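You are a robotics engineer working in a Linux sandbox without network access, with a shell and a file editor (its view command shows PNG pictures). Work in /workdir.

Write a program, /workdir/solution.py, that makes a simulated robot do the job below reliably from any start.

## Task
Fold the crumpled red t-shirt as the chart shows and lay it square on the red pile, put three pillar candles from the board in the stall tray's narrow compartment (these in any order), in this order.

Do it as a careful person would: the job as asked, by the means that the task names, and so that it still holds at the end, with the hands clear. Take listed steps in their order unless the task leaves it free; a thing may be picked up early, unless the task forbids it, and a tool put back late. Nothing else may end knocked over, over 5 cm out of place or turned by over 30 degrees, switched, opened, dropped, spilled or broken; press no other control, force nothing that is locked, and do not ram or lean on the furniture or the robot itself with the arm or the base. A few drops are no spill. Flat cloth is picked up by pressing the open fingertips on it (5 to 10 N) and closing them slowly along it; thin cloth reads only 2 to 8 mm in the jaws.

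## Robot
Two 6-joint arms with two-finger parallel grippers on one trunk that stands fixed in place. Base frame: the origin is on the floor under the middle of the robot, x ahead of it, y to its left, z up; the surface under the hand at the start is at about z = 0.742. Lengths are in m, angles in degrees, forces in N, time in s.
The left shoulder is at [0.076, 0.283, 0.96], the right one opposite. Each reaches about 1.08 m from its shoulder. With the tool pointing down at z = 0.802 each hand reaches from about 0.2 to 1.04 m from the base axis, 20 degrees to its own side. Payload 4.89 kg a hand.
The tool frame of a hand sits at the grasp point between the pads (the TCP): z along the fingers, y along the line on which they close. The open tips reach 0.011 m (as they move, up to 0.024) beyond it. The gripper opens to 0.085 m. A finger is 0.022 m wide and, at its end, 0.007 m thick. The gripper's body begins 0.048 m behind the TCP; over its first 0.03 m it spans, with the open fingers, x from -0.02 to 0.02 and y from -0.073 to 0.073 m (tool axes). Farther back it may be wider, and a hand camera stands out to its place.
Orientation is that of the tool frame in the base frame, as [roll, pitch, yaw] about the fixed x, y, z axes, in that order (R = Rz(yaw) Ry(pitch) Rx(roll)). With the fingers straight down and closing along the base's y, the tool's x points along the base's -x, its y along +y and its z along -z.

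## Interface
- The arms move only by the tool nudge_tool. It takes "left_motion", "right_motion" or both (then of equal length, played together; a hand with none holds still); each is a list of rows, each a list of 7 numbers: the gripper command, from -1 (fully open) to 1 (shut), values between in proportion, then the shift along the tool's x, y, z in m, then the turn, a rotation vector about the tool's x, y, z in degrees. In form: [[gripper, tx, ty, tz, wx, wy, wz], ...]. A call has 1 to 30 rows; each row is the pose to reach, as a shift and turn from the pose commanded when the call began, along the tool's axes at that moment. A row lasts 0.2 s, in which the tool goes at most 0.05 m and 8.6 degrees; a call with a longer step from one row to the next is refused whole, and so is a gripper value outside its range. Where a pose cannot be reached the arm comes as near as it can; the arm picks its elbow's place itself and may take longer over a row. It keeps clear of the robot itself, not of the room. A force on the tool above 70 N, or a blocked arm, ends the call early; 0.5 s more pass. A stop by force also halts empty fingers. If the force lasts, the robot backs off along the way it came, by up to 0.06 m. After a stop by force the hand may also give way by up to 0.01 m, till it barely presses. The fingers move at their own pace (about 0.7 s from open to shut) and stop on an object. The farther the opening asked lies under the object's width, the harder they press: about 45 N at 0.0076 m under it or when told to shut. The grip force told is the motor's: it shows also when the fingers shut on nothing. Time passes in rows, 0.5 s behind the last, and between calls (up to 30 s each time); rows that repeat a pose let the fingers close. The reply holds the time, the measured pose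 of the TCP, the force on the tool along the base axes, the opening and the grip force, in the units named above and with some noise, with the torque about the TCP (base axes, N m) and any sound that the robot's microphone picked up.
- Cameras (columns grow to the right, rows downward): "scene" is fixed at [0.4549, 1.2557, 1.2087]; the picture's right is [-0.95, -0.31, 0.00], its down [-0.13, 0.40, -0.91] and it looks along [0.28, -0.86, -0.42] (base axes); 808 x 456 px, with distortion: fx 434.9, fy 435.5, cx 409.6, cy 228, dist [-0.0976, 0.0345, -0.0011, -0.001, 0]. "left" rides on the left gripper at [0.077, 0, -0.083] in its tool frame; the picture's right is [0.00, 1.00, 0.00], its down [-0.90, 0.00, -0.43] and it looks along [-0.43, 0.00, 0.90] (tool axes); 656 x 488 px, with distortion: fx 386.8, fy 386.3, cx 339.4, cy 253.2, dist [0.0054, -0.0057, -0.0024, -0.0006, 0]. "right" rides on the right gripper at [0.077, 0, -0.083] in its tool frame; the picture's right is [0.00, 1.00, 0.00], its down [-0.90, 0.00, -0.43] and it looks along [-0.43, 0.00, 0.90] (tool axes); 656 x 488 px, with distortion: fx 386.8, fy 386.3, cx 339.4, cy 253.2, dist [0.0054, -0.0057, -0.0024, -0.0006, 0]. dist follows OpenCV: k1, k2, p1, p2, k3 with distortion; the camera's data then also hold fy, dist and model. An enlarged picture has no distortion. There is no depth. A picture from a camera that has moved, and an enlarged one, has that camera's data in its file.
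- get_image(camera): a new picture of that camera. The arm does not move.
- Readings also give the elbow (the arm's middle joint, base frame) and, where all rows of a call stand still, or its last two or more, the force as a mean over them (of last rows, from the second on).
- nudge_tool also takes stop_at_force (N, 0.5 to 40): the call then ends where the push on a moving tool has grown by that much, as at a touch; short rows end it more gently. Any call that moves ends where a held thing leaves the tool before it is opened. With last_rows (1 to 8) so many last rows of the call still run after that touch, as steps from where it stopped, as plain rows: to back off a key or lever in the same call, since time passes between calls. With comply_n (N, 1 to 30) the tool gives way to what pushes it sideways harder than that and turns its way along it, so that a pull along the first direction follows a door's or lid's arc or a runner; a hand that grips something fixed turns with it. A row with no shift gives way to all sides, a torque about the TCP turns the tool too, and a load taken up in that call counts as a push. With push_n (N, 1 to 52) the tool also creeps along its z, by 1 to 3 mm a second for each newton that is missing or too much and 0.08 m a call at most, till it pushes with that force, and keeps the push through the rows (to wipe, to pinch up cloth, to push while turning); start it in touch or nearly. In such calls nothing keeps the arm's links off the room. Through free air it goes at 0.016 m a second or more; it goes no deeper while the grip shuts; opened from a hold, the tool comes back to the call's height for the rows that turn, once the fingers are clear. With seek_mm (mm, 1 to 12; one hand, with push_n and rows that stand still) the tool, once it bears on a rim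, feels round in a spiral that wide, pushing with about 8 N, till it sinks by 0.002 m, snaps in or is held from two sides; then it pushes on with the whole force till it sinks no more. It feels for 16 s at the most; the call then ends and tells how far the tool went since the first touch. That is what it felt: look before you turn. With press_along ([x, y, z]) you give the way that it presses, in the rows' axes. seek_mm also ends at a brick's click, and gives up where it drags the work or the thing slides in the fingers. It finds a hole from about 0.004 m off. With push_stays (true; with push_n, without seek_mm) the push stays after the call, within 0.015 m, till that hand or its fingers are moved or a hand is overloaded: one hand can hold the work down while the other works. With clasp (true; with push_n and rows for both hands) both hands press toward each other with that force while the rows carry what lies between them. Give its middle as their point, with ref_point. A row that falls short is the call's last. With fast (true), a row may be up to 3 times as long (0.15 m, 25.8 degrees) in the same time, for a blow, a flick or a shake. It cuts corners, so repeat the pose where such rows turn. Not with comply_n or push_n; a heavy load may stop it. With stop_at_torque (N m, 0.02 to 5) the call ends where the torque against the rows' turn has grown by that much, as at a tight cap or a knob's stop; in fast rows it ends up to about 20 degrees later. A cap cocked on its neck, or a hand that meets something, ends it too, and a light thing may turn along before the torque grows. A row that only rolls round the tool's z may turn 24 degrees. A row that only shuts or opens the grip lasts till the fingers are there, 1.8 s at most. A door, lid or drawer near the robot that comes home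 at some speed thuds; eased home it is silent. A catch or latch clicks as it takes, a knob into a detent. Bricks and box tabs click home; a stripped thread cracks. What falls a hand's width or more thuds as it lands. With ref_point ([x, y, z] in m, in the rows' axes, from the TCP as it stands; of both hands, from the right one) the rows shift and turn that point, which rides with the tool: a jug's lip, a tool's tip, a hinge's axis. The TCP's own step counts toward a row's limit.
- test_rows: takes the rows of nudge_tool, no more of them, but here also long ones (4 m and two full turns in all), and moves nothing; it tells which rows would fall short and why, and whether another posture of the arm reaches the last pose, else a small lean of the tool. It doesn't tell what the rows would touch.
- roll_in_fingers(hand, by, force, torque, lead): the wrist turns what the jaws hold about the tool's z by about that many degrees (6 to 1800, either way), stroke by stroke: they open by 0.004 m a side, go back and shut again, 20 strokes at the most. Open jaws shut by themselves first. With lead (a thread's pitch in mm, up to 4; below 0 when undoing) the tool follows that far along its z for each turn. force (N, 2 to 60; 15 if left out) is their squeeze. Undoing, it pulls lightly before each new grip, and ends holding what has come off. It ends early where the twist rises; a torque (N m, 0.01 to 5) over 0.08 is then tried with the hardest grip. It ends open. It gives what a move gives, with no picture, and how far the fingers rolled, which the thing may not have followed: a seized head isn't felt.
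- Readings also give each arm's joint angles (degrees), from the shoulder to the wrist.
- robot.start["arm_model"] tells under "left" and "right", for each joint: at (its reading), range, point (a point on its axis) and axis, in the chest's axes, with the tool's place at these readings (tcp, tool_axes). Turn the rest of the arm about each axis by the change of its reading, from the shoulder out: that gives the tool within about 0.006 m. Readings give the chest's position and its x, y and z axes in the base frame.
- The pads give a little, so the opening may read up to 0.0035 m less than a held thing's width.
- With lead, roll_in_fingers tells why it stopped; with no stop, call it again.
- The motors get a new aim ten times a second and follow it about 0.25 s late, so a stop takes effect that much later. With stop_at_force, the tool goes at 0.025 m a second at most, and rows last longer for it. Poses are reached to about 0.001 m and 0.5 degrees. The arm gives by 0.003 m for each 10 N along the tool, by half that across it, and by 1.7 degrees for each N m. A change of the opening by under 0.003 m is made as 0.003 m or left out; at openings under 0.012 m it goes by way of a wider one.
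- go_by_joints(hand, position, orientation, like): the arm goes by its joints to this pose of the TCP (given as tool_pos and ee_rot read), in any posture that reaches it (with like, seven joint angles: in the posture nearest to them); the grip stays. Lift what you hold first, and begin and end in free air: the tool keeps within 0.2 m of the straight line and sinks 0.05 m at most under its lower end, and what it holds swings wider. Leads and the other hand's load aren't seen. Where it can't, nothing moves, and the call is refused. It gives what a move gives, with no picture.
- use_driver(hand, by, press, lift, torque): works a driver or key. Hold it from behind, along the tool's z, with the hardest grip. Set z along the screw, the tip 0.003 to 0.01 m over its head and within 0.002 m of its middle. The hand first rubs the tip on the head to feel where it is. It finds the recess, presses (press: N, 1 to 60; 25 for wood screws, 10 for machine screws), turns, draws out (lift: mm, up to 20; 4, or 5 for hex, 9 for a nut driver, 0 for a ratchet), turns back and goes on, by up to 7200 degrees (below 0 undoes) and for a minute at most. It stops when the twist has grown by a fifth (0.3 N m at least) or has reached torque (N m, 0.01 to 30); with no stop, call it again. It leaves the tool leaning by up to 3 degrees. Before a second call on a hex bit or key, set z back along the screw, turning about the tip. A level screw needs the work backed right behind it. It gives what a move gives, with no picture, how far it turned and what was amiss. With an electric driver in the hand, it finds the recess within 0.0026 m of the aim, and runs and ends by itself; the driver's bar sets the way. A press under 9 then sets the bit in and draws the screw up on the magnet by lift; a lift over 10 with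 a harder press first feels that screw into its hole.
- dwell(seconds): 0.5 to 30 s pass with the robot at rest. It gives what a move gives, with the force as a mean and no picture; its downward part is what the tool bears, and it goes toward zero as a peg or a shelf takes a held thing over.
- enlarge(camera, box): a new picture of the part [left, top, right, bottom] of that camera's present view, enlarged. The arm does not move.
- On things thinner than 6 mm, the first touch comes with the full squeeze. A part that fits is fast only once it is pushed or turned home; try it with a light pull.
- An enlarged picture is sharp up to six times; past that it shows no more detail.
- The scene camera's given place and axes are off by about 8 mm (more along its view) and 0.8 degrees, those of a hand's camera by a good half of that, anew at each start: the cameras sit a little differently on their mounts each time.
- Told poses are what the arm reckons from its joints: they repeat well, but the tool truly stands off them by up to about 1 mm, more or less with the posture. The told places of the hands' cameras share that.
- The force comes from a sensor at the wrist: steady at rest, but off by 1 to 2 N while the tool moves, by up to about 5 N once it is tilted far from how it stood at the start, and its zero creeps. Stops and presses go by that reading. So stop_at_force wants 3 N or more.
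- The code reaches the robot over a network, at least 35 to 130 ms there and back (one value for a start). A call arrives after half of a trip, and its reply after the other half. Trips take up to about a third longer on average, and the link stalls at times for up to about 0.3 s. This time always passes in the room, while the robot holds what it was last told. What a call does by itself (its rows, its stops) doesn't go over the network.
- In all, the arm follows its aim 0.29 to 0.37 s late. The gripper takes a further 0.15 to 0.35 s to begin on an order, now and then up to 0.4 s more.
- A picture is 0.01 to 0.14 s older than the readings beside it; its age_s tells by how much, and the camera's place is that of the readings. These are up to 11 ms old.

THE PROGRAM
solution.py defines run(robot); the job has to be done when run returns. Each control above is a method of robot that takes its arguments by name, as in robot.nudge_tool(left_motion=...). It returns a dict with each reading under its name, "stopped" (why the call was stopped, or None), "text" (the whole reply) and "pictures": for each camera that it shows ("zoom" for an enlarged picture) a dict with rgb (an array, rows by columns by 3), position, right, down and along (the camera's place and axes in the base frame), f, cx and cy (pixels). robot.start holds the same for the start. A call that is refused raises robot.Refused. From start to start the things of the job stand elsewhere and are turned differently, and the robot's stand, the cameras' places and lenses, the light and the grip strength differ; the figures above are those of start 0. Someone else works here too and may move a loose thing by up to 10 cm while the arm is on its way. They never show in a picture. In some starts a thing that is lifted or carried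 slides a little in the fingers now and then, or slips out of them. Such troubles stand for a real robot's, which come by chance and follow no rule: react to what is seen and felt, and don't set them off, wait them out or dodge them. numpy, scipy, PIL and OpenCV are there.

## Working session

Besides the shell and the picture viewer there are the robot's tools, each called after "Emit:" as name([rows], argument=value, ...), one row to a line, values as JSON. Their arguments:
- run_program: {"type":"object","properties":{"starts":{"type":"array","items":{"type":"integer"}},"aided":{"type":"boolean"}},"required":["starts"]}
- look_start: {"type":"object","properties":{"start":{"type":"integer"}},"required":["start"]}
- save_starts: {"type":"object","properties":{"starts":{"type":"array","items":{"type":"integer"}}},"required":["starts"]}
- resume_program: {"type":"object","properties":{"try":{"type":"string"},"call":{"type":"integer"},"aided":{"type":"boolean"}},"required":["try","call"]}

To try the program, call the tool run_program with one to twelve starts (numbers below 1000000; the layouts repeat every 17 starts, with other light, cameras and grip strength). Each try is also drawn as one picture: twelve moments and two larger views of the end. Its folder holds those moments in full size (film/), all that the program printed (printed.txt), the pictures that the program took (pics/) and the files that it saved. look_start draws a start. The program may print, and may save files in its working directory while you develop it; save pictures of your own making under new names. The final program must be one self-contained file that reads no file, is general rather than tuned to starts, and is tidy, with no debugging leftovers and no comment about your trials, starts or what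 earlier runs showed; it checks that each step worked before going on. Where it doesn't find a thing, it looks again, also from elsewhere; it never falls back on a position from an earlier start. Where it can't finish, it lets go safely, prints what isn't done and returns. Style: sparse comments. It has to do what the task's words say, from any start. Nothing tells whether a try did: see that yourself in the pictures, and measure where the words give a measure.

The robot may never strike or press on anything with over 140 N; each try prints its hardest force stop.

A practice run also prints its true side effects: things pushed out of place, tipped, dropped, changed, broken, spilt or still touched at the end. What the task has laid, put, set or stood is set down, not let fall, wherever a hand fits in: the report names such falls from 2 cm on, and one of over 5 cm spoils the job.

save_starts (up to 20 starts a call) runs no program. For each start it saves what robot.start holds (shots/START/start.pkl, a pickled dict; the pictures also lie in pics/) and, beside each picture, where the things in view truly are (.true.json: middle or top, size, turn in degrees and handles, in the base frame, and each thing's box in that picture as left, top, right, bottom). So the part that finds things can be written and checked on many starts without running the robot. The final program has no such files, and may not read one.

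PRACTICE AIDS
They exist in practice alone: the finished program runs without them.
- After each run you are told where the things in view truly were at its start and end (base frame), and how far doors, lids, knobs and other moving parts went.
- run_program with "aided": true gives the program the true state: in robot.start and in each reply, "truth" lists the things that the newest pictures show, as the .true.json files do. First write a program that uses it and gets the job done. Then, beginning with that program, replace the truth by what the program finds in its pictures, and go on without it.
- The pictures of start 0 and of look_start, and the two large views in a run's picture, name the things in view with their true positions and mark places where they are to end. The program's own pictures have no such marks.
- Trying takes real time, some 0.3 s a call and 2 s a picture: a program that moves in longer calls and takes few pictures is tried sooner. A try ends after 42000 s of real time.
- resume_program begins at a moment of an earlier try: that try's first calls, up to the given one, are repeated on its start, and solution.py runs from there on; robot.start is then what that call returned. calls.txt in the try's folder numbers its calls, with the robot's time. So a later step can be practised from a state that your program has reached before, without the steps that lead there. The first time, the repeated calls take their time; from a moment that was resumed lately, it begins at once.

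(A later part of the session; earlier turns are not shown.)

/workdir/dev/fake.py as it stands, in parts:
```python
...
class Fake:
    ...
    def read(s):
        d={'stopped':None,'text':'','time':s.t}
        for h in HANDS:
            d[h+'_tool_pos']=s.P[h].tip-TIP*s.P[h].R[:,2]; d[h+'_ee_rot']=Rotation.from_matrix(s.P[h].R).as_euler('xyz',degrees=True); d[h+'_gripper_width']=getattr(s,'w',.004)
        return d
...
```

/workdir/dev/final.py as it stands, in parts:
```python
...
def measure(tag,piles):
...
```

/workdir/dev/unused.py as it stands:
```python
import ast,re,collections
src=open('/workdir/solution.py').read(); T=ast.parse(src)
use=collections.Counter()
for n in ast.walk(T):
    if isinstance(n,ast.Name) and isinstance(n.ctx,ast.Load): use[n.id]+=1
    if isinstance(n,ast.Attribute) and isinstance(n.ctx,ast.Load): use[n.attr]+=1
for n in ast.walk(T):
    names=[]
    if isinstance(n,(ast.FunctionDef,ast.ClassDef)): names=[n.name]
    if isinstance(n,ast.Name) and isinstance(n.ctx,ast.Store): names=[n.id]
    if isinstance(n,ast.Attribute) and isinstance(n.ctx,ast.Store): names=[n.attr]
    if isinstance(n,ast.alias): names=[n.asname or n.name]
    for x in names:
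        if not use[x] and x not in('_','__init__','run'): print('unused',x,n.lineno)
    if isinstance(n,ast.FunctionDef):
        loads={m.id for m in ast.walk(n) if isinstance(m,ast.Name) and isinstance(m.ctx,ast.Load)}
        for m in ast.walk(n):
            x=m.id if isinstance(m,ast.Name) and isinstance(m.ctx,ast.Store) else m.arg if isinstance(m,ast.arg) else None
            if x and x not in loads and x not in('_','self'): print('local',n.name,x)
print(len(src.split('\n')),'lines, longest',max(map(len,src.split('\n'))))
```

```bash
cd /workdir; diff -r src src_bak_076; cat src/*.py > solution.py; python3 dev/unused.py; for k in 0 1 2 3 4 5 6 7 8 9 10 11 12 13 14 15 16; do echo $k; done | xargs -P 4 -n 1 timeout 500 python3 /tmp/t3.py
```

```text
diff -r src/45_shirt.py src_bak_076/45_shirt.py
135c135
<         return box, max(outside(edges, self.outline).max() - 0.013, (ridges - 0.045) / 3,
---
>         return box, max(outside(edges, self.outline).max() - 0.016, (ridges - 0.045) / 3,
diff -r src/85_stacking.py src_bak_076/85_stacking.py
9c9
< # Ahead, to either side and height of the hands that pat its sides and its collar end in and its top flat.
---
> # Ahead, to either side and height of the hands that pat its sides in and its top flat.
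12,13d11
< END_PAT = [(0.148, 0.058, 0.06), (0.148, 0.058, 0.002), (0.105, 0.058, 0.002),
<            (0.145, 0.058, 0.004), (0.145, 0.058, 0.06)]
71c69
<             if fault > self.leeway + 0.014:
---
>             if fault > self.leeway + 0.012:
84,89d81
<     def pat(self, place, way, opening):
<         above, *legs = self.route([self.pair(place, ahead, half_span, PILE_TOP + height)
<                                    for ahead, half_span, height in way], twists=[0])
<         self.travel(above[-1], opening)
<         self.follow(*([levelled(poses, opening) for poses in leg] for leg in legs), speed=0.06)
< 
92,103c84,91
<         pile = self.bench.stall.pile.place
<         for deeper in (0, 0.006):
<             self.pat(pile, SIDE_PAT, 0.05)
<             for aside in (-0.011, 0.011):
<                 self.pat(pile.shifted(-deeper, aside), END_PAT, 0)
<             self.pat(pile, TOP_PATS, 0.05)
<             cloth, pile = Cloth([self.see_stall()], self.bench, on_pile=True), self.bench.stall.pile.place
<             (packet, _, _), fault = cloth.packet(pile.heading)
<             askew = max(map(abs, pile.local(packet.xy))) + PACKET * abs(np.radians(packet.heading - pile.heading))
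<             if max(fault, askew - 0.018) < self.leeway:
<                 return True
<         return False
---
>         above, *legs = self.route([self.pair(self.bench.stall.pile.place, ahead, half_span, PILE_TOP + height)
>                                    for ahead, half_span, height in SIDE_PAT + TOP_PATS], twists=[0])
>         self.travel(above[-1], 0.05)
>         self.follow(*([levelled(poses, 0.05) for poses in leg] for leg in legs), speed=0.06)
>         cloth, pile = Cloth([self.see_stall()], self.bench, on_pile=True), self.bench.stall.pile.place
>         (packet, _, _), fault = cloth.packet(pile.heading)
>         askew = max(map(abs, pile.local(packet.xy))) + PACKET * abs(np.radians(packet.heading - pile.heading))
>         return max(fault, askew - 0.018) < self.leeway
1799 lines, longest 119
1 cost 3.4 ([0.88, 0.03], 1) 1 | high -1 3.4 [ 0.   -0.06] -4 top 0.41 | high 1 3.5 [0.   0.03] -3 top 0.41 
2 cost 6.5 ([1.02, -0.2], -7) -1 | high -1 4.7 [-0.   -0.06] -6 top 0.41 | high 1 5.8 [ 0. -0.] -6 top 0.41 
3 cost 4.2 ([0.87, 0.1], 9) -1 | high -1 3.3 [-0.05 -0.05] -10 top 0.41 | high 1 3.4 [-0.05 -0.  ] -12 top 0.41 
0 cost 27.2 ([0.97, 0.31], -12) -1 | high -1 24.3 [-0.01  0.  ] 7 top 0.18    FAIL high1 the arms found no way ['tuck', 'route', 'best_route', 'best_route']
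| high 1 26.6 [ 0.01 -0.04] 7 top 0.00 
   SLACK -0.021 [(array([0.91, 0.33, 0.79]), array([   3.27,    0.74,    0.09,   -0.  ,    0.  , -156.09]), np.float64(0.01782177826003084)), (array([0.53, 0.37, 0.79]), array([ 57.32,   0.68,  -0.05,  41.91, -22.33,  39.31]), np.float64(0.08533447909630004))] follow follow
4 cost 3.6 ([0.87, 0.01], -18) 1 | high -1 3.5 [-0.01 -0.01] 3 top 0.41 | high 1 3.7 [0.   0.02] -3 top 0.41 
5 cost 4.8 ([0.87, -0.15], -43) -1 | high -1 4.2 [ 0.01 -0.05] -6 top 0.41 | high 1 5.2 [-0. -0.] -8 top 0.41 
6 cost 4.4 ([0.88, -0.01], -32) -1 | high -1 4.0 [ 0.01 -0.06] 4 top 0.41 | high 1 4.3 [ 0.01 -0.01] 3 top 0.41 
7 cost 3.4 ([0.86, 0.02], 3) 1 | high -1 3.5 [-0.05  0.  ] 6 top 0.41 | high 1 4.1 [-0.03  0.04] 6 top 0.41 
9 cost 4.4 ([0.99, -0.25], -12) -1 | high -1 2.7 [ 0.01 -0.03] -2 top 0.41 | high 1 3.1 [ 0. -0.] -7 top 0.41 
10 cost 4.8 ([0.9, -0.14], -37) -1 | high -1 3.8 [ 0.02 -0.07] -10 top 0.41 | high 1 4.9 [ 0.01 -0.03] -13 top 0.41 
8 cost 23.2 ([0.87, 0.36], -12) -1    SLACK -0.012 [(array([0.8 , 0.49, 1.15]), array([15.98,  0.63,  0.45,  0.  ,  0.  ,  7.34]), np.float64(0.03413056126955205)), (array([0.4 , 0.43, 1.15]), array([  44.02,    0.74,    0.31,   -1.98,   64.01, -130.86]), np.float64(0.0019708405645510255))] follow follow
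| high -1 21.2 [-0.01  0.02] 20 top 0.41    FAIL high1 the arms found no way ['tuck', 'route', 'best_route', 'best_route']
| high 1 13.6 [-0.03  0.06] 19 top 0.00 
11 cost 4.8 ([0.94, -0.03], -16) -1 | high -1 4.4 [ 0.01 -0.09] -9 top 0.41 | high 1 5.1 [-0.01  0.06] 1 top 0.41 
12 cost 2.0 ([0.84, -0.02], -4) 1 | high -1 1.4 [-0.05  0.02] -6 top 0.41 | high 1 1.4 [-0.05  0.05] -13 top 0.41 
13 cost 3.6 ([0.88, 0.05], 1) 1 | high -1 3.6 [-0.05  0.02] 7 top 0.41 | high 1 4.0 [-0.04  0.07] 6 top 0.41 
15 cost 5.3 ([1.02, -0.19], -10) -1 | high -1 3.0 [ 0.01 -0.06] -8 top 0.41 | high 1 4.0 [ 0. -0.] -7 top 0.41 
16 cost 3.8 ([0.84, -0.0], 0) -1 | high -1 3.5 [-0.03  0.01] 11 top 0.41 | high 1 3.4 [-0.04  0.07] 13 top 0.41 
14 cost 5.2 ([0.97, -0.03], -7) -1 | high -1 4.6 [ 0.   -0.12] -24 top 0.41 | high 1 5.5 [-0.    0.06] 1 top 0.41 
```

Emit:
run_program(starts=[346,347,348,349,350,351,352,353,354,355,356,357])

```text
start 346: the program ran to its end; ended at 872 s after 303 calls; force stops 0; side effects: none; picture: runs/078_start346/film.png
truly, at the start (base frame, m): red t-shirt middle [0.716, -0.286, 0.764], its own corners (two of the hem, then the upper outer ends) [[0.656, -0.34, 0.743], [0.664, -0.167, 0.743], [0.77, -0.242, 0.742], [0.717, -0.31, 0.742]], the middle of its top edge [0.773, -0.24, 0.743], 19% lying open; pillar candle middle [0.432, -0.126, 0.784], turned -116.0 degrees; stall tray's narrow compartment top [0.789, 0.538, 0.743], turned -130.0 degrees; pillar candle middle [0.368, -0.094, 0.784], turned -116.0 degrees; pillar candle middle [0.497, -0.158, 0.784], turned -116.0 degrees; plastic tray middle [0.693, -0.287, 0.755], turned -119.0 degrees; board middle [0.423, -0.122, 0.742], turned -116.0 degrees
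truly, at the end (base frame, m): red t-shirt middle [0.912, 0.423, 0.798], its own corners (two of the hem, then the upper outer ends) [[1.027, 0.379, 0.792], [0.973, 0.325, 0.791], [1.004, 0.408, 0.804], [0.93, 0.381, 0.796]], the middle of its top edge [0.985, 0.339, 0.794], 26% lying open; pillar candle middle [0.836, 0.593, 0.781], turned -94.0 degrees; stall tray's narrow compartment top [0.788, 0.537, 0.743], turned -132.0 degrees; pillar candle middle [0.788, 0.535, 0.781], turned -72.0 degrees; pillar candle middle [0.737, 0.48, 0.781], turned -71.0 degrees; folded red t-shirt middle [0.918, 0.421, 0.774], turned -131.0 degrees; tealight leaflet middle [0.66, -0.794, 1.25], turned -122.0 degrees; stall tray middle [0.895, 0.441, 0.748], turned -132.0 degrees; folded red t-shirt middle [0.92, 0.412, 0.753], turned -132.0 degrees
The shirt lies folded on the pile and three candles stand in the narrow compartment.

start 347: the program ran to its end; ended at 1252 s after 424 calls; force stops 0; side effects: none; picture: runs/078_start347/film.png
truly, at the start (base frame, m): red t-shirt middle [0.88, -0.308, 0.765], its own corners (two of the hem, then the upper outer ends) [[0.866, -0.387, 0.744], [0.767, -0.246, 0.744], [0.897, -0.24, 0.743], [0.896, -0.326, 0.743]], the middle of its top edge [0.898, -0.238, 0.744], 19% lying open; pillar candle middle [0.56, -0.333, 0.785], turned 42.0 degrees; stall tray's narrow compartment top [0.376, 0.299, 0.744], turned -81.0 degrees; pillar candle middle [0.511, -0.28, 0.785], turned 42.0 degrees; pillar candle middle [0.463, -0.227, 0.785], turned 42.0 degrees; board middle [0.518, -0.288, 0.743], turned 42.0 degrees; folded red t-shirt middle [0.549, 0.326, 0.775], turned -80.0 degrees; folding chart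 middle [0.992, 0.092, 0.871], turned -81.0 degrees; folded red t-shirt middle [0.556, 0.33, 0.754], turned -82.0 degrees; stall tray middle [0.518, 0.322, 0.749], turned -81.0 degrees
truly, at the end (base frame, m): red t-shirt middle [0.54, 0.323, 0.798], its own corners (two of the hem, then the upper outer ends) [[0.656, 0.383, 0.792], [0.67, 0.267, 0.791], [0.587, 0.367, 0.794], [0.584, 0.282, 0.806]], the middle of its top edge [0.645, 0.323, 0.798], 26% lying open; pillar candle middle [0.367, 0.372, 0.782], turned 87.0 degrees; stall tray's narrow compartment top [0.378, 0.299, 0.744], turned -82.0 degrees; pillar candle middle [0.379, 0.3, 0.782], turned -3.0 degrees; pillar candle middle [0.391, 0.227, 0.782], turned 132.0 degrees; folded red t-shirt middle [0.551, 0.324, 0.775], turned -81.0 degrees; stall tray middle [0.52, 0.32, 0.749], turned -82.0 degrees; folded red t-shirt middle [0.557, 0.327, 0.754], turned -82.0 degrees
The shirt lies folded on the pile and three candles stand in the narrow compartment.

start 348: the program ran to its end; ended at 2622 s after 757 calls; force stops 0; side effects: none; picture: runs/078_start348/film.png
truly, at the start (base frame, m): red t-shirt middle [0.823, 0.08, 0.76], its own corners (two of the hem, then the upper outer ends) [[0.794, 0.004, 0.738], [0.724, 0.162, 0.738], [0.852, 0.143, 0.738], [0.835, 0.059, 0.738]], the middle of its top edge [0.854, 0.145, 0.739], 19% lying open; pillar candle middle [0.576, 0.126, 0.779], turned -56.0 degrees; stall tray's narrow compartment top [0.473, 0.814, 0.739], turned -98.0 degrees; pillar candle middle [0.456, 0.046, 0.779], turned -56.0 degrees; pillar candle middle [0.516, 0.086, 0.779], turned -56.0 degrees; board middle [0.508, 0.081, 0.737], turned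 -56.0 degrees; plastic tray middle [0.803, 0.068, 0.751], turned -93.0 degrees; folded red t-shirt middle [0.647, 0.791, 0.77], turned -97.0 degrees; folded red t-shirt middle [0.653, 0.787, 0.749], turned -98.0 degrees; stall tray middle [0.616, 0.795, 0.744], turned -98.0 degrees
truly, at the end (base frame, m): red t-shirt middle [0.625, 0.781, 0.792], its own corners (two of the hem, then the upper outer ends) [[0.753, 0.786, 0.795], [0.735, 0.737, 0.794], [0.681, 0.799, 0.792], [0.679, 0.731, 0.795]], the middle of its top edge [0.728, 0.751, 0.793], 26% lying open; pillar candle middle [0.473, 0.813, 0.776], turned 104.0 degrees; stall tray's narrow compartment top [0.473, 0.812, 0.739], turned -100.0 degrees; pillar candle middle [0.487, 0.887, 0.776], turned -56.0 degrees; pillar candle middle [0.46, 0.74, 0.776], turned 11.0 degrees; folded red t-shirt middle [0.645, 0.782, 0.77], turned -99.0 degrees; stall tray middle [0.615, 0.788, 0.744], turned -100.0 degrees; folded red t-shirt middle [0.651, 0.777, 0.749], turned -100.0 degrees
The shirt lies folded on the pile and three candles stand in the narrow compartment.

start 349: the program ran to its end; ended at 752 s after 252 calls; force stops 0; side effects: none; picture: runs/078_start349/film.png
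truly, at the start (base frame, m): red t-shirt middle [0.926, -0.652, 0.772], its own corners (two of the hem, then the upper outer ends) [[0.885, -0.722, 0.75], [0.841, -0.555, 0.75], [0.965, -0.594, 0.75], [0.935, -0.675, 0.75]], the middle of its top edge [0.967, -0.592, 0.751], 19% lying open; pillar candle middle [0.564, -0.476, 0.791], turned -170.0 degrees; stall tray's narrow compartment top [0.705, 0.175, 0.751], turned -100.0 degrees; pillar candle middle [0.552, -0.405, 0.791], turned -170.0 degrees; pillar candle middle [0.576, -0.547, 0.791], turned -170.0 degrees; board middle [0.562, -0.466, 0.749], turned -170.0 degrees
truly, at the end (base frame, m): red t-shirt middle [0.864, 0.142, 0.808], its own corners (two of the hem, then the upper outer ends) [[0.988, 0.177, 0.794], [0.974, 0.111, 0.818], [0.924, 0.161, 0.807], [0.889, 0.094, 0.817]], the middle of its top edge [0.973, 0.105, 0.821], 25% lying open; pillar candle middle [0.72, 0.249, 0.788], turned -80.0 degrees; pillar candle middle [0.704, 0.174, 0.788], turned 169.0 degrees; pillar candle middle [0.689, 0.098, 0.788], turned -103.0 degrees; folded red t-shirt middle [0.877, 0.143, 0.782], turned -100.0 degrees; stall tray middle [0.846, 0.149, 0.756], turned -100.0 degrees; folded red t-shirt middle [0.888, 0.146, 0.761], turned -101.0 degrees
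The shirt lies folded on the pile and three candles stand in the narrow compartment.

start 350: the program ran to its end; ended at 990 s after 341 calls; force stops 0; side effects: none; picture: runs/078_start350/film.png
truly, at the start (base frame, m): red t-shirt middle [1.036, -0.187, 0.757], its own corners (two of the hem, then the upper outer ends) [[1.025, -0.267, 0.736], [0.92, -0.129, 0.736], [1.05, -0.119, 0.735], [1.052, -0.205, 0.735]], the middle of its top edge [1.051, -0.116, 0.736], 19% lying open; pillar candle middle [0.664, -0.289, 0.777], turned 164.0 degrees; stall tray's narrow compartment top [0.474, 0.495, 0.736], turned -94.0 degrees; pillar candle middle [0.704, -0.15, 0.777], turned 164.0 degrees; pillar candle middle [0.684, -0.22, 0.777], turned 164.0 degrees; board middle [0.687, -0.21, 0.735], turned 164.0 degrees; folded red t-shirt middle [0.648, 0.481, 0.767], turned -94.0 degrees; folded red t-shirt middle [0.655, 0.48, 0.747], turned -95.0 degrees; stall tray middle [0.617, 0.483, 0.741], turned -94.0 degrees
truly, at the end (base frame, m): red t-shirt middle [0.64, 0.471, 0.79], its own corners (two of the hem, then the upper outer ends) [[0.763, 0.49, 0.784], [0.747, 0.391, 0.795], [0.692, 0.507, 0.792], [0.68, 0.448, 0.783]], the middle of its top edge [0.748, 0.452, 0.795], 26% lying open; pillar candle middle [0.486, 0.567, 0.774], turned -83.0 degrees; pillar candle middle [0.475, 0.492, 0.774], turned 164.0 degrees; pillar candle middle [0.465, 0.42, 0.774], turned 164.0 degrees; folded red t-shirt middle [0.649, 0.473, 0.767], turned -96.0 degrees; stall tray middle [0.618, 0.477, 0.741], turned -97.0 degrees; folded red t-shirt middle [0.655, 0.474, 0.747], turned -97.0 degrees
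The shirt lies folded on the pile and three candles stand in the narrow compartment.

start 351: the program ran to its end; ended at 652 s after 214 calls; force stops 0; side effects: none; picture: runs/078_start351/film.png
truly, at the start (base frame, m): red t-shirt middle [0.82, -0.363, 0.757], its own corners (two of the hem, then the upper outer ends) [[0.768, -0.425, 0.736], [0.753, -0.252, 0.736], [0.868, -0.312, 0.735], [0.825, -0.387, 0.735]], the middle of its top edge [0.87, -0.31, 0.736], 19% lying open; pillar candle middle [0.521, -0.157, 0.777], turned 6.0 degrees; stall tray's narrow compartment top [0.656, 0.408, 0.736], turned -99.0 degrees; pillar candle middle [0.529, -0.228, 0.777], turned 6.0 degrees; pillar candle middle [0.536, -0.3, 0.777], turned 6.0 degrees; board middle [0.53, -0.238, 0.735], turned 6.0 degrees
truly, at the end (base frame, m): red t-shirt middle [0.817, 0.377, 0.79], its own corners (two of the hem, then the upper outer ends) [[0.951, 0.391, 0.791], [0.93, 0.319, 0.794], [0.88, 0.372, 0.783], [0.856, 0.336, 0.799]], the middle of its top edge [0.922, 0.371, 0.8], 27% lying open; pillar candle middle [0.668, 0.481, 0.774], turned 96.0 degrees; stall tray's narrow compartment top [0.654, 0.407, 0.736], turned -100.0 degrees; pillar candle middle [0.653, 0.406, 0.774], turned -17.0 degrees; pillar candle middle [0.642, 0.332, 0.774], turned 96.0 degrees; folded red t-shirt middle [0.827, 0.377, 0.767], turned -99.0 degrees; stall tray middle [0.796, 0.383, 0.741], turned -100.0 degrees; folded red t-shirt middle [0.837, 0.38, 0.747], turned -100.0 degrees
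The shirt lies folded on the pile and three candles stand in the narrow compartment.

start 352: the program ran to its end; ended at 542 s after 196 calls; force stops 0; side effects: none; picture: runs/078_start352/film.png
truly, at the start (base frame, m): red t-shirt middle [0.734, -0.347, 0.775], its own corners (two of the hem, then the upper outer ends) [[0.695, -0.417, 0.753], [0.648, -0.251, 0.753], [0.772, -0.288, 0.753], [0.743, -0.37, 0.753]], the middle of its top edge [0.774, -0.286, 0.754], 19% lying open; pillar candle middle [0.435, -0.251, 0.794], turned 76.0 degrees; stall tray's narrow compartment top [0.469, 0.496, 0.754], turned -106.0 degrees; pillar candle middle [0.365, -0.233, 0.794], turned 76.0 degrees; pillar candle middle [0.296, -0.216, 0.794], turned 76.0 degrees; plastic tray middle [0.713, -0.356, 0.766], turned -101.0 degrees; board middle [0.375, -0.235, 0.752], turned 76.0 degrees; folding chart middle [0.96, 0.063, 0.881], turned -98.0 degrees; tealight leaflet middle [0.832, -0.813, 1.261], turned -101.0 degrees
truly, at the end (base frame, m): red t-shirt middle [0.608, 0.457, 0.807], its own corners (two of the hem, then the upper outer ends) [[0.727, 0.464, 0.799], [0.717, 0.393, 0.802], [0.652, 0.464, 0.802], [0.624, 0.393, 0.815]], the middle of its top edge [0.72, 0.412, 0.804], 25% lying open; pillar candle middle [0.488, 0.569, 0.791], turned 143.0 degrees; stall tray's narrow compartment top [0.469, 0.496, 0.754], turned -106.0 degrees; pillar candle middle [0.468, 0.496, 0.791], turned 168.0 degrees; pillar candle middle [0.449, 0.425, 0.791], turned 143.0 degrees; folded red t-shirt middle [0.637, 0.449, 0.785], turned -105.0 degrees; stall tray middle [0.607, 0.458, 0.759], turned -106.0 degrees; folded red t-shirt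 middle [0.643, 0.445, 0.764], turned -106.0 degrees
The shirt lies folded on the pile and three candles stand in the narrow compartment.

start 353: the program ran to its end; ended at 2018 s after 647 calls; force stops 0; side effects: none; picture: runs/078_start353/film.png
truly, at the start (base frame, m): red t-shirt middle [0.799, -0.321, 0.764], its own corners (two of the hem, then the upper outer ends) [[0.776, -0.399, 0.743], [0.693, -0.248, 0.743], [0.822, -0.256, 0.743], [0.813, -0.341, 0.742]], the middle of its top edge [0.823, -0.253, 0.743], 19% lying open; pillar candle middle [0.506, -0.338, 0.784], turned 178.0 degrees; stall tray's narrow compartment top [0.41, 0.364, 0.743], turned -70.0 degrees; pillar candle middle [0.509, -0.266, 0.784], turned 178.0 degrees; pillar candle middle [0.512, -0.194, 0.784], turned 178.0 degrees; plastic tray middle [0.78, -0.335, 0.755], turned -88.0 degrees; board middle [0.51, -0.256, 0.742], turned 178.0 degrees; folded red t-shirt middle [0.575, 0.424, 0.775], turned -69.0 degrees
truly, at the end (base frame, m): red t-shirt middle [0.56, 0.409, 0.8], its own corners (two of the hem, then the upper outer ends) [[0.665, 0.464, 0.787], [0.676, 0.403, 0.799], [0.618, 0.433, 0.789], [0.619, 0.394, 0.815]], the middle of its top edge [0.669, 0.443, 0.793], 27% lying open; pillar candle middle [0.381, 0.434, 0.781], turned 155.0 degrees; stall tray's narrow compartment top [0.404, 0.36, 0.743], turned -72.0 degrees; pillar candle middle [0.402, 0.362, 0.781], turned -160.0 degrees; pillar candle middle [0.423, 0.292, 0.781], turned -70.0 degrees; folded red t-shirt middle [0.571, 0.413, 0.775], turned -72.0 degrees; stall tray middle [0.541, 0.404, 0.748], turned -72.0 degrees; folded red t-shirt middle [0.578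, 0.422, 0.754], turned -73.0 degrees
The shirt lies folded on the pile and three candles stand in the narrow compartment.

start 354: the program ran to its end; ended at 534 s after 202 calls; force stops 0; side effects: none; picture: runs/078_start354/film.png
truly, at the start (base frame, m): red t-shirt middle [1.114, -0.529, 0.759], its own corners (two of the hem, then the upper outer ends) [[1.092, -0.607, 0.738], [1.006, -0.457, 0.738], [1.136, -0.464, 0.737], [1.128, -0.549, 0.737]], the middle of its top edge [1.137, -0.461, 0.738], 19% lying open; pillar candle middle [0.81, -0.429, 0.779], turned 173.0 degrees; stall tray's narrow compartment top [0.782, 0.334, 0.738], turned -110.0 degrees; pillar candle middle [0.802, -0.5, 0.779], turned 173.0 degrees; pillar candle middle [0.818, -0.357, 0.779], turned 173.0 degrees; board middle [0.811, -0.419, 0.737], turned 173.0 degrees
truly, at the end (base frame, m): red t-shirt middle [0.93, 0.274, 0.792], its own corners (two of the hem, then the upper outer ends) [[1.057, 0.292, 0.793], [1.022, 0.192, 0.787], [0.992, 0.277, 0.787], [0.974, 0.219, 0.795]], the middle of its top edge [1.028, 0.227, 0.796], 27% lying open; pillar candle middle [0.81, 0.407, 0.776], turned -97.0 degrees; pillar candle middle [0.78, 0.346, 0.776], turned -53.0 degrees; pillar candle middle [0.743, 0.269, 0.776], turned 173.0 degrees; folded red t-shirt middle [0.94, 0.272, 0.769], turned -110.0 degrees; stall tray middle [0.911, 0.283, 0.743], turned -111.0 degrees; folded red t-shirt middle [0.945, 0.266, 0.748], turned -112.0 degrees
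The shirt lies folded on the pile and three candles stand in the narrow compartment.

start 355: the program ran to its end; ended at 1760 s after 554 calls; force stops 0; side effects: none; picture: runs/078_start355/film.png
truly, at the start (base frame, m): red t-shirt middle [1.001, -0.58, 0.761], its own corners (two of the hem, then the upper outer ends) [[0.966, -0.653, 0.74], [0.908, -0.491, 0.74], [1.034, -0.519, 0.739], [1.011, -0.602, 0.739]], the middle of its top edge [1.036, -0.517, 0.74], 19% lying open; pillar candle middle [0.705, -0.519, 0.781], turned -168.0 degrees; stall tray's narrow compartment top [0.712, 0.231, 0.74], turned -110.0 degrees; pillar candle middle [0.691, -0.448, 0.781], turned -168.0 degrees; pillar candle middle [0.676, -0.378, 0.781], turned -168.0 degrees; board middle [0.689, -0.438, 0.739], turned -168.0 degrees
truly, at the end (base frame, m): red t-shirt middle [0.868, 0.172, 0.798], its own corners (two of the hem, then the upper outer ends) [[0.995, 0.151, 0.786], [0.953, 0.08, 0.793], [0.923, 0.121, 0.804], [0.878, 0.112, 0.808]], the middle of its top edge [0.97, 0.138, 0.803], 25% lying open; pillar candle middle [0.737, 0.301, 0.778], turned -56.0 degrees; pillar candle middle [0.713, 0.23, 0.778], turned -34.0 degrees; pillar candle middle [0.687, 0.162, 0.778], turned -100.0 degrees; folded red t-shirt middle [0.877, 0.171, 0.771], turned -109.0 degrees; stall tray middle [0.847, 0.182, 0.745], turned -110.0 degrees; folded red t-shirt middle [0.882, 0.163, 0.751], turned -111.0 degrees
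The shirt lies folded on the pile and three candles stand in the narrow compartment.

start 356: the program ran to its end; ended at 475 s after 175 calls; force stops 0; side effects: none; picture: runs/078_start356/film.png
truly, at the start (base frame, m): red t-shirt middle [0.725, -0.427, 0.775], its own corners (two of the hem, then the upper outer ends) [[0.657, -0.471, 0.753], [0.693, -0.302, 0.753], [0.786, -0.393, 0.753], [0.722, -0.452, 0.753]], the middle of its top edge [0.788, -0.392, 0.754], 19% lying open; pillar candle middle [0.428, -0.3, 0.794], turned -38.0 degrees; stall tray's narrow compartment top [0.811, 0.455, 0.754], turned -115.0 degrees; pillar candle middle [0.472, -0.243, 0.794], turned -38.0 degrees; pillar candle middle [0.516, -0.186, 0.794], turned -38.0 degrees; board middle [0.466, -0.251, 0.752], turned -38.0 degrees; plastic tray middle [0.702, -0.425, 0.766], turned -129.0 degrees
truly, at the end (base frame, m): red t-shirt middle [0.958, 0.382, 0.808], its own corners (two of the hem, then the upper outer ends) [[1.076, 0.372, 0.802], [1.055, 0.298, 0.805], [1.017, 0.41, 0.804], [0.984, 0.317, 0.811]], the middle of its top edge [1.049, 0.326, 0.816], 25% lying open; pillar candle middle [0.839, 0.522, 0.791], turned 100.0 degrees; stall tray's narrow compartment top [0.809, 0.455, 0.754], turned -115.0 degrees; pillar candle middle [0.808, 0.456, 0.791], turned -15.0 degrees; pillar candle middle [0.776, 0.388, 0.791], turned 30.0 degrees; folded red t-shirt middle [0.967, 0.38, 0.785], turned -115.0 degrees; stall tray middle [0.939, 0.393, 0.759], turned -115.0 degrees
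The shirt lies folded on the pile and three candles stand in the narrow compartment.

start 357: the program ran to its end; ended at 1046 s after 320 calls; force stops 0; side effects: none; picture: runs/078_start357/film.png
truly, at the start (base frame, m): red t-shirt middle [0.846, -0.015, 0.761], its own corners (two of the hem, then the upper outer ends) [[0.81, -0.088, 0.74], [0.754, 0.076, 0.74], [0.88, 0.046, 0.74], [0.856, -0.037, 0.74]], the middle of its top edge [0.882, 0.048, 0.74], 19% lying open; pillar candle middle [0.541, 0.056, 0.781], turned -43.0 degrees; stall tray's narrow compartment top [0.689, 0.737, 0.741], turned -102.0 degrees; pillar candle middle [0.59, 0.109, 0.781], turned -43.0 degrees; pillar candle middle [0.639, 0.161, 0.781], turned -43.0 degrees; board middle [0.583, 0.101, 0.739], turned -43.0 degrees; plastic tray middle [0.825, -0.025, 0.753], turned -98.0 degrees
truly, at the end (base frame, m): red t-shirt middle [0.839, 0.689, 0.796], its own corners (two of the hem, then the upper outer ends) [[0.946, 0.671, 0.789], [0.928, 0.622, 0.796], [0.907, 0.676, 0.802], [0.91, 0.635, 0.806]], the middle of its top edge [0.944, 0.648, 0.794], 26% lying open; pillar candle middle [0.694, 0.806, 0.778], turned 93.0 degrees; stall tray's narrow compartment top [0.685, 0.737, 0.741], turned -103.0 degrees; pillar candle middle [0.68, 0.735, 0.778], turned 2.0 degrees; pillar candle middle [0.664, 0.662, 0.778], turned 47.0 degrees; folded red t-shirt middle [0.856, 0.699, 0.772], turned -102.0 degrees; stall tray middle [0.826, 0.706, 0.746], turned -103.0 degrees; folded red t-shirt middle [0.864, 0.7, 0.751], turned -103.0 degrees
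The shirt lies folded on the pile and three candles stand in the narrow compartment.
```

```bash
cd /workdir; cp solution.py solution_078.py; rm -rf src_bak_078; cp -r src src_bak_078; cat > /tmp/f78.py <<'EOF'
exec(open('/workdir/dev/final.py').read())
measure('078',{346:(.918,.421,.774,-131,.912,.423,.798),347:(.551,.324,.775,-81,.54,.323,.798),348:(.645,.782,.77,-99,.625,.781,.792),349:(.877,.143,.782,-100,.864,.142,.808),350:(.649,.473,.767,-96,.64,.471,.79),351:(.827,.377,.767,-99,.817,.377,.79),352:(.637,.449,.785,-105,.608,.457,.807),353:(.571,.413,.775,-72,.56,.409,.8),354:(.94,.272,.769,-110,.93,.274,.792),355:(.877,.171,.771,-109,.868,.172,.798),356:(.967,.38,.785,-115,.958,.382,.808),357:(.856,.699,.772,-102,.839,.689,.796)})
EOF
python3 /tmp/f78.py
```

```text
346 body [230 201] overall [243 211] turn -1.8 past pile edges far/near/left/right [-7  8 -6  5] out of body 9 true middle off [-6 -2] over pile 14
347 body [232 202] overall [238 212] turn 0.3 past pile edges far/near/left/right [-10   4  -2   0] out of body 5 true middle off [-11   1] over pile 13
348 body [236 202] overall [247 221] turn -3.1 past pile edges far/near/left/right [-14  16  -2   8] out of body 16 true middle off [-20  -4] over pile 12
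349 body [234 197] overall [243 208] turn 0.2 past pile edges far/near/left/right [-8  7 -6 -1] out of body 8 true middle off [-13  -3] over pile 16
350 body [231 200] overall [238 220] turn -2.0 past pile edges far/near/left/right [-10   6  -6  12] out of body 13 true middle off [-9 -3] over pile 13
351 body [235 204] overall [249 223] turn 0.1 past pile edges far/near/left/right [-2  7  4  5] out of body 12 true middle off [-10  -2] over pile 13
352 body [244 193] overall [252 205] turn -0.7 past pile edges far/near/left/right [-13  19  -6  -3] out of body 6 true middle off [-30   0] over pile 12
353 body [229 197] overall [237 209] turn -0.2 past pile edges far/near/left/right [-16   9  -1  -5] out of body 9 true middle off [-12   0] over pile 15
354 body [228 209] overall [238 221] turn -1.3 past pile edges far/near/left/right [-20  16   2   4] out of body 8 true middle off [-10  -2] over pile 13
355 body [236 194] overall [243 207] turn -0.1 past pile edges far/near/left/right [-7  6 -4 -4] out of body 8 true middle off [-9 -2] over pile 17
356 body [232 195] overall [244 207] turn 1.6 past pile edges far/near/left/right [-10   9  -7  -1] out of body 10 true middle off [-9 -2] over pile 13
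357 body [229 205] overall [239 221] turn -4.6 past pile edges far/near/left/right [-20  21 -17  24] out of body 10 true middle off [-15 -13] over pile 14
```

View /tmp/a.png

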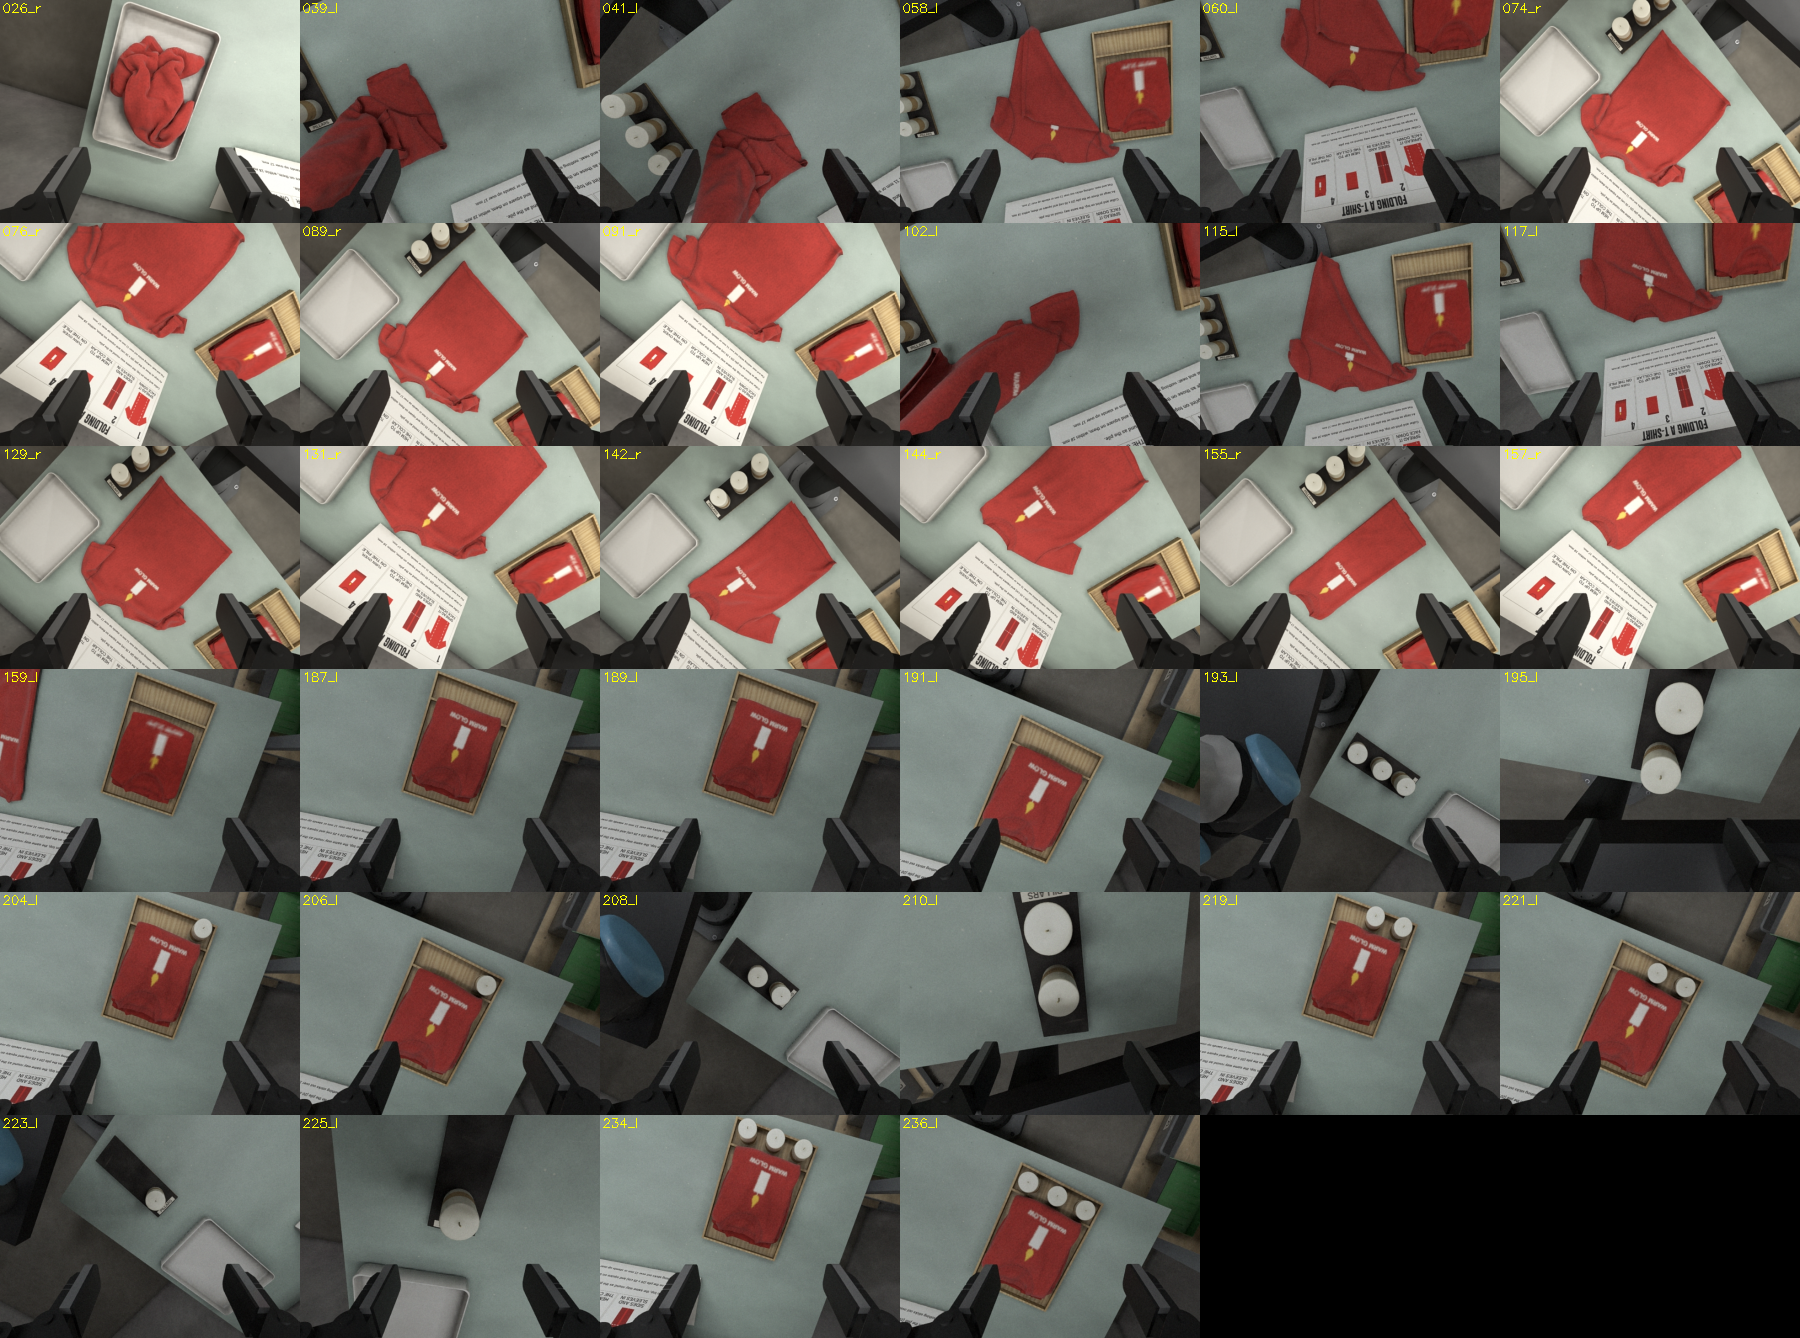

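```bash
cd /workdir; for k in 346 347 348 349 350 351 352 353 354 355 356 357; do echo $k $(ls runs/078_start$k/pics/*.png | wc -l); done; head -c 1500 runs/078_start352/calls.txt; cat > dev/pics.py <<'EOF'
import sys,glob,cv2,numpy as np
run,cols,w=sys.argv[1],int(sys.argv[2]),int(sys.argv[3]); a=int(sys.argv[4]) if len(sys.argv)>4 else 9; b=int(sys.argv[5]) if len(sys.argv)>5 else None
fs=[f for f in sorted(glob.glob(f'/workdir/runs/{run}/pics/*.png')) if 'scene' not in f and '/000' not in f][a:b]
ims=[]
for f in fs:
    im=cv2.resize(cv2.imread(f),(w,w*488//656),interpolation=cv2.INTER_AREA); cv2.putText(im,f.split('/')[-1][:5],(2,12),0,.42,(0,255,255),1); ims.append(im)
while len(ims)%cols: ims.append(0*ims[0])
cv2.imwrite('/tmp/a.png',np.vstack([np.hstack(ims[i:i+cols]) for i in range(0,len(ims),cols)]))
EOF
python3 dev/pics.py 078_start352 6 300
```

```text
346 67
347 85
348 141
349 57
350 68
351 50
352 46
353 117
354 50
355 99
356 44
357 67
1 2.3 s nudge_tool
2 2.4 s get_image
3 2.5 s get_image
4 4.2 s nudge_tool
5 4.2 s get_image
6 4.3 s get_image
7 7.0 s nudge_tool
8 7.1 s get_image
9 7.1 s get_image
10 11.6 s nudge_tool
11 11.7 s get_image
12 11.8 s get_image
13 18.0 s nudge_tool
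14 19.9 s nudge_tool
15 21.9 s nudge_tool
16 23.4 s nudge_tool
17 25.4 s nudge_tool
18 33.2 s nudge_tool
19 33.3 s get_image
20 42.0 s nudge_tool
21 42.0 s get_image
22 47.4 s nudge_tool
23 50.7 s nudge_tool
24 52.0 s nudge_tool
25 53.7 s nudge_tool
26 60.4 s nudge_tool
27 61.3 s nudge_tool
28 67.3 s nudge_tool
29 70.4 s nudge_tool
30 70.5 s get_image
31 72.1 s nudge_tool
32 72.1 s get_image
33 74.2 s nudge_tool
34 77.6 s nudge_tool
35 78.9 s nudge_tool
36 80.6 s nudge_tool
37 85.7 s nudge_tool
38 92.3 s nudge_tool
39 93.5 s nudge_tool
40 100.2 s nudge_tool
41 102.7 s nudge_tool
42 106.8 s nudge_tool
43 106.8 s get_image
44 109.3 s nudge_tool
45 109.4 s get_image
46 116.7 s nudge_tool
47 117.9 s nudge_tool
48 119.2 s nudge_tool
49 126.9 s nudge_tool
50 132.4 s nudge_tool
51 134.1 s nudge_tool
52 138.8 s nudge_tool
53 141.1 s nudge_tool
54 144.7 s nudge_tool
55 144.8 s get_image
56 146.6 s nudge_tool
57 146.6 s get_image
58 154.0 s nudge_tool
59 156.0 s nudge_tool
60 157.2 s nudge_tool
61 164.5 s nudge_tool
62 169.7 s nudge_tool
63 171.5 s nudge_tool
64 176.9 s nudge_tool
65 179.4 s nudge_tool
66 183.1 s nudge_tool
67 183.1 s get_image
68 184.6 s nudge_tool
69 184.7 s get_image
70 190.3 s nudge_tool
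71 193.8 s nudge_tool
72 195.1 s nu
```

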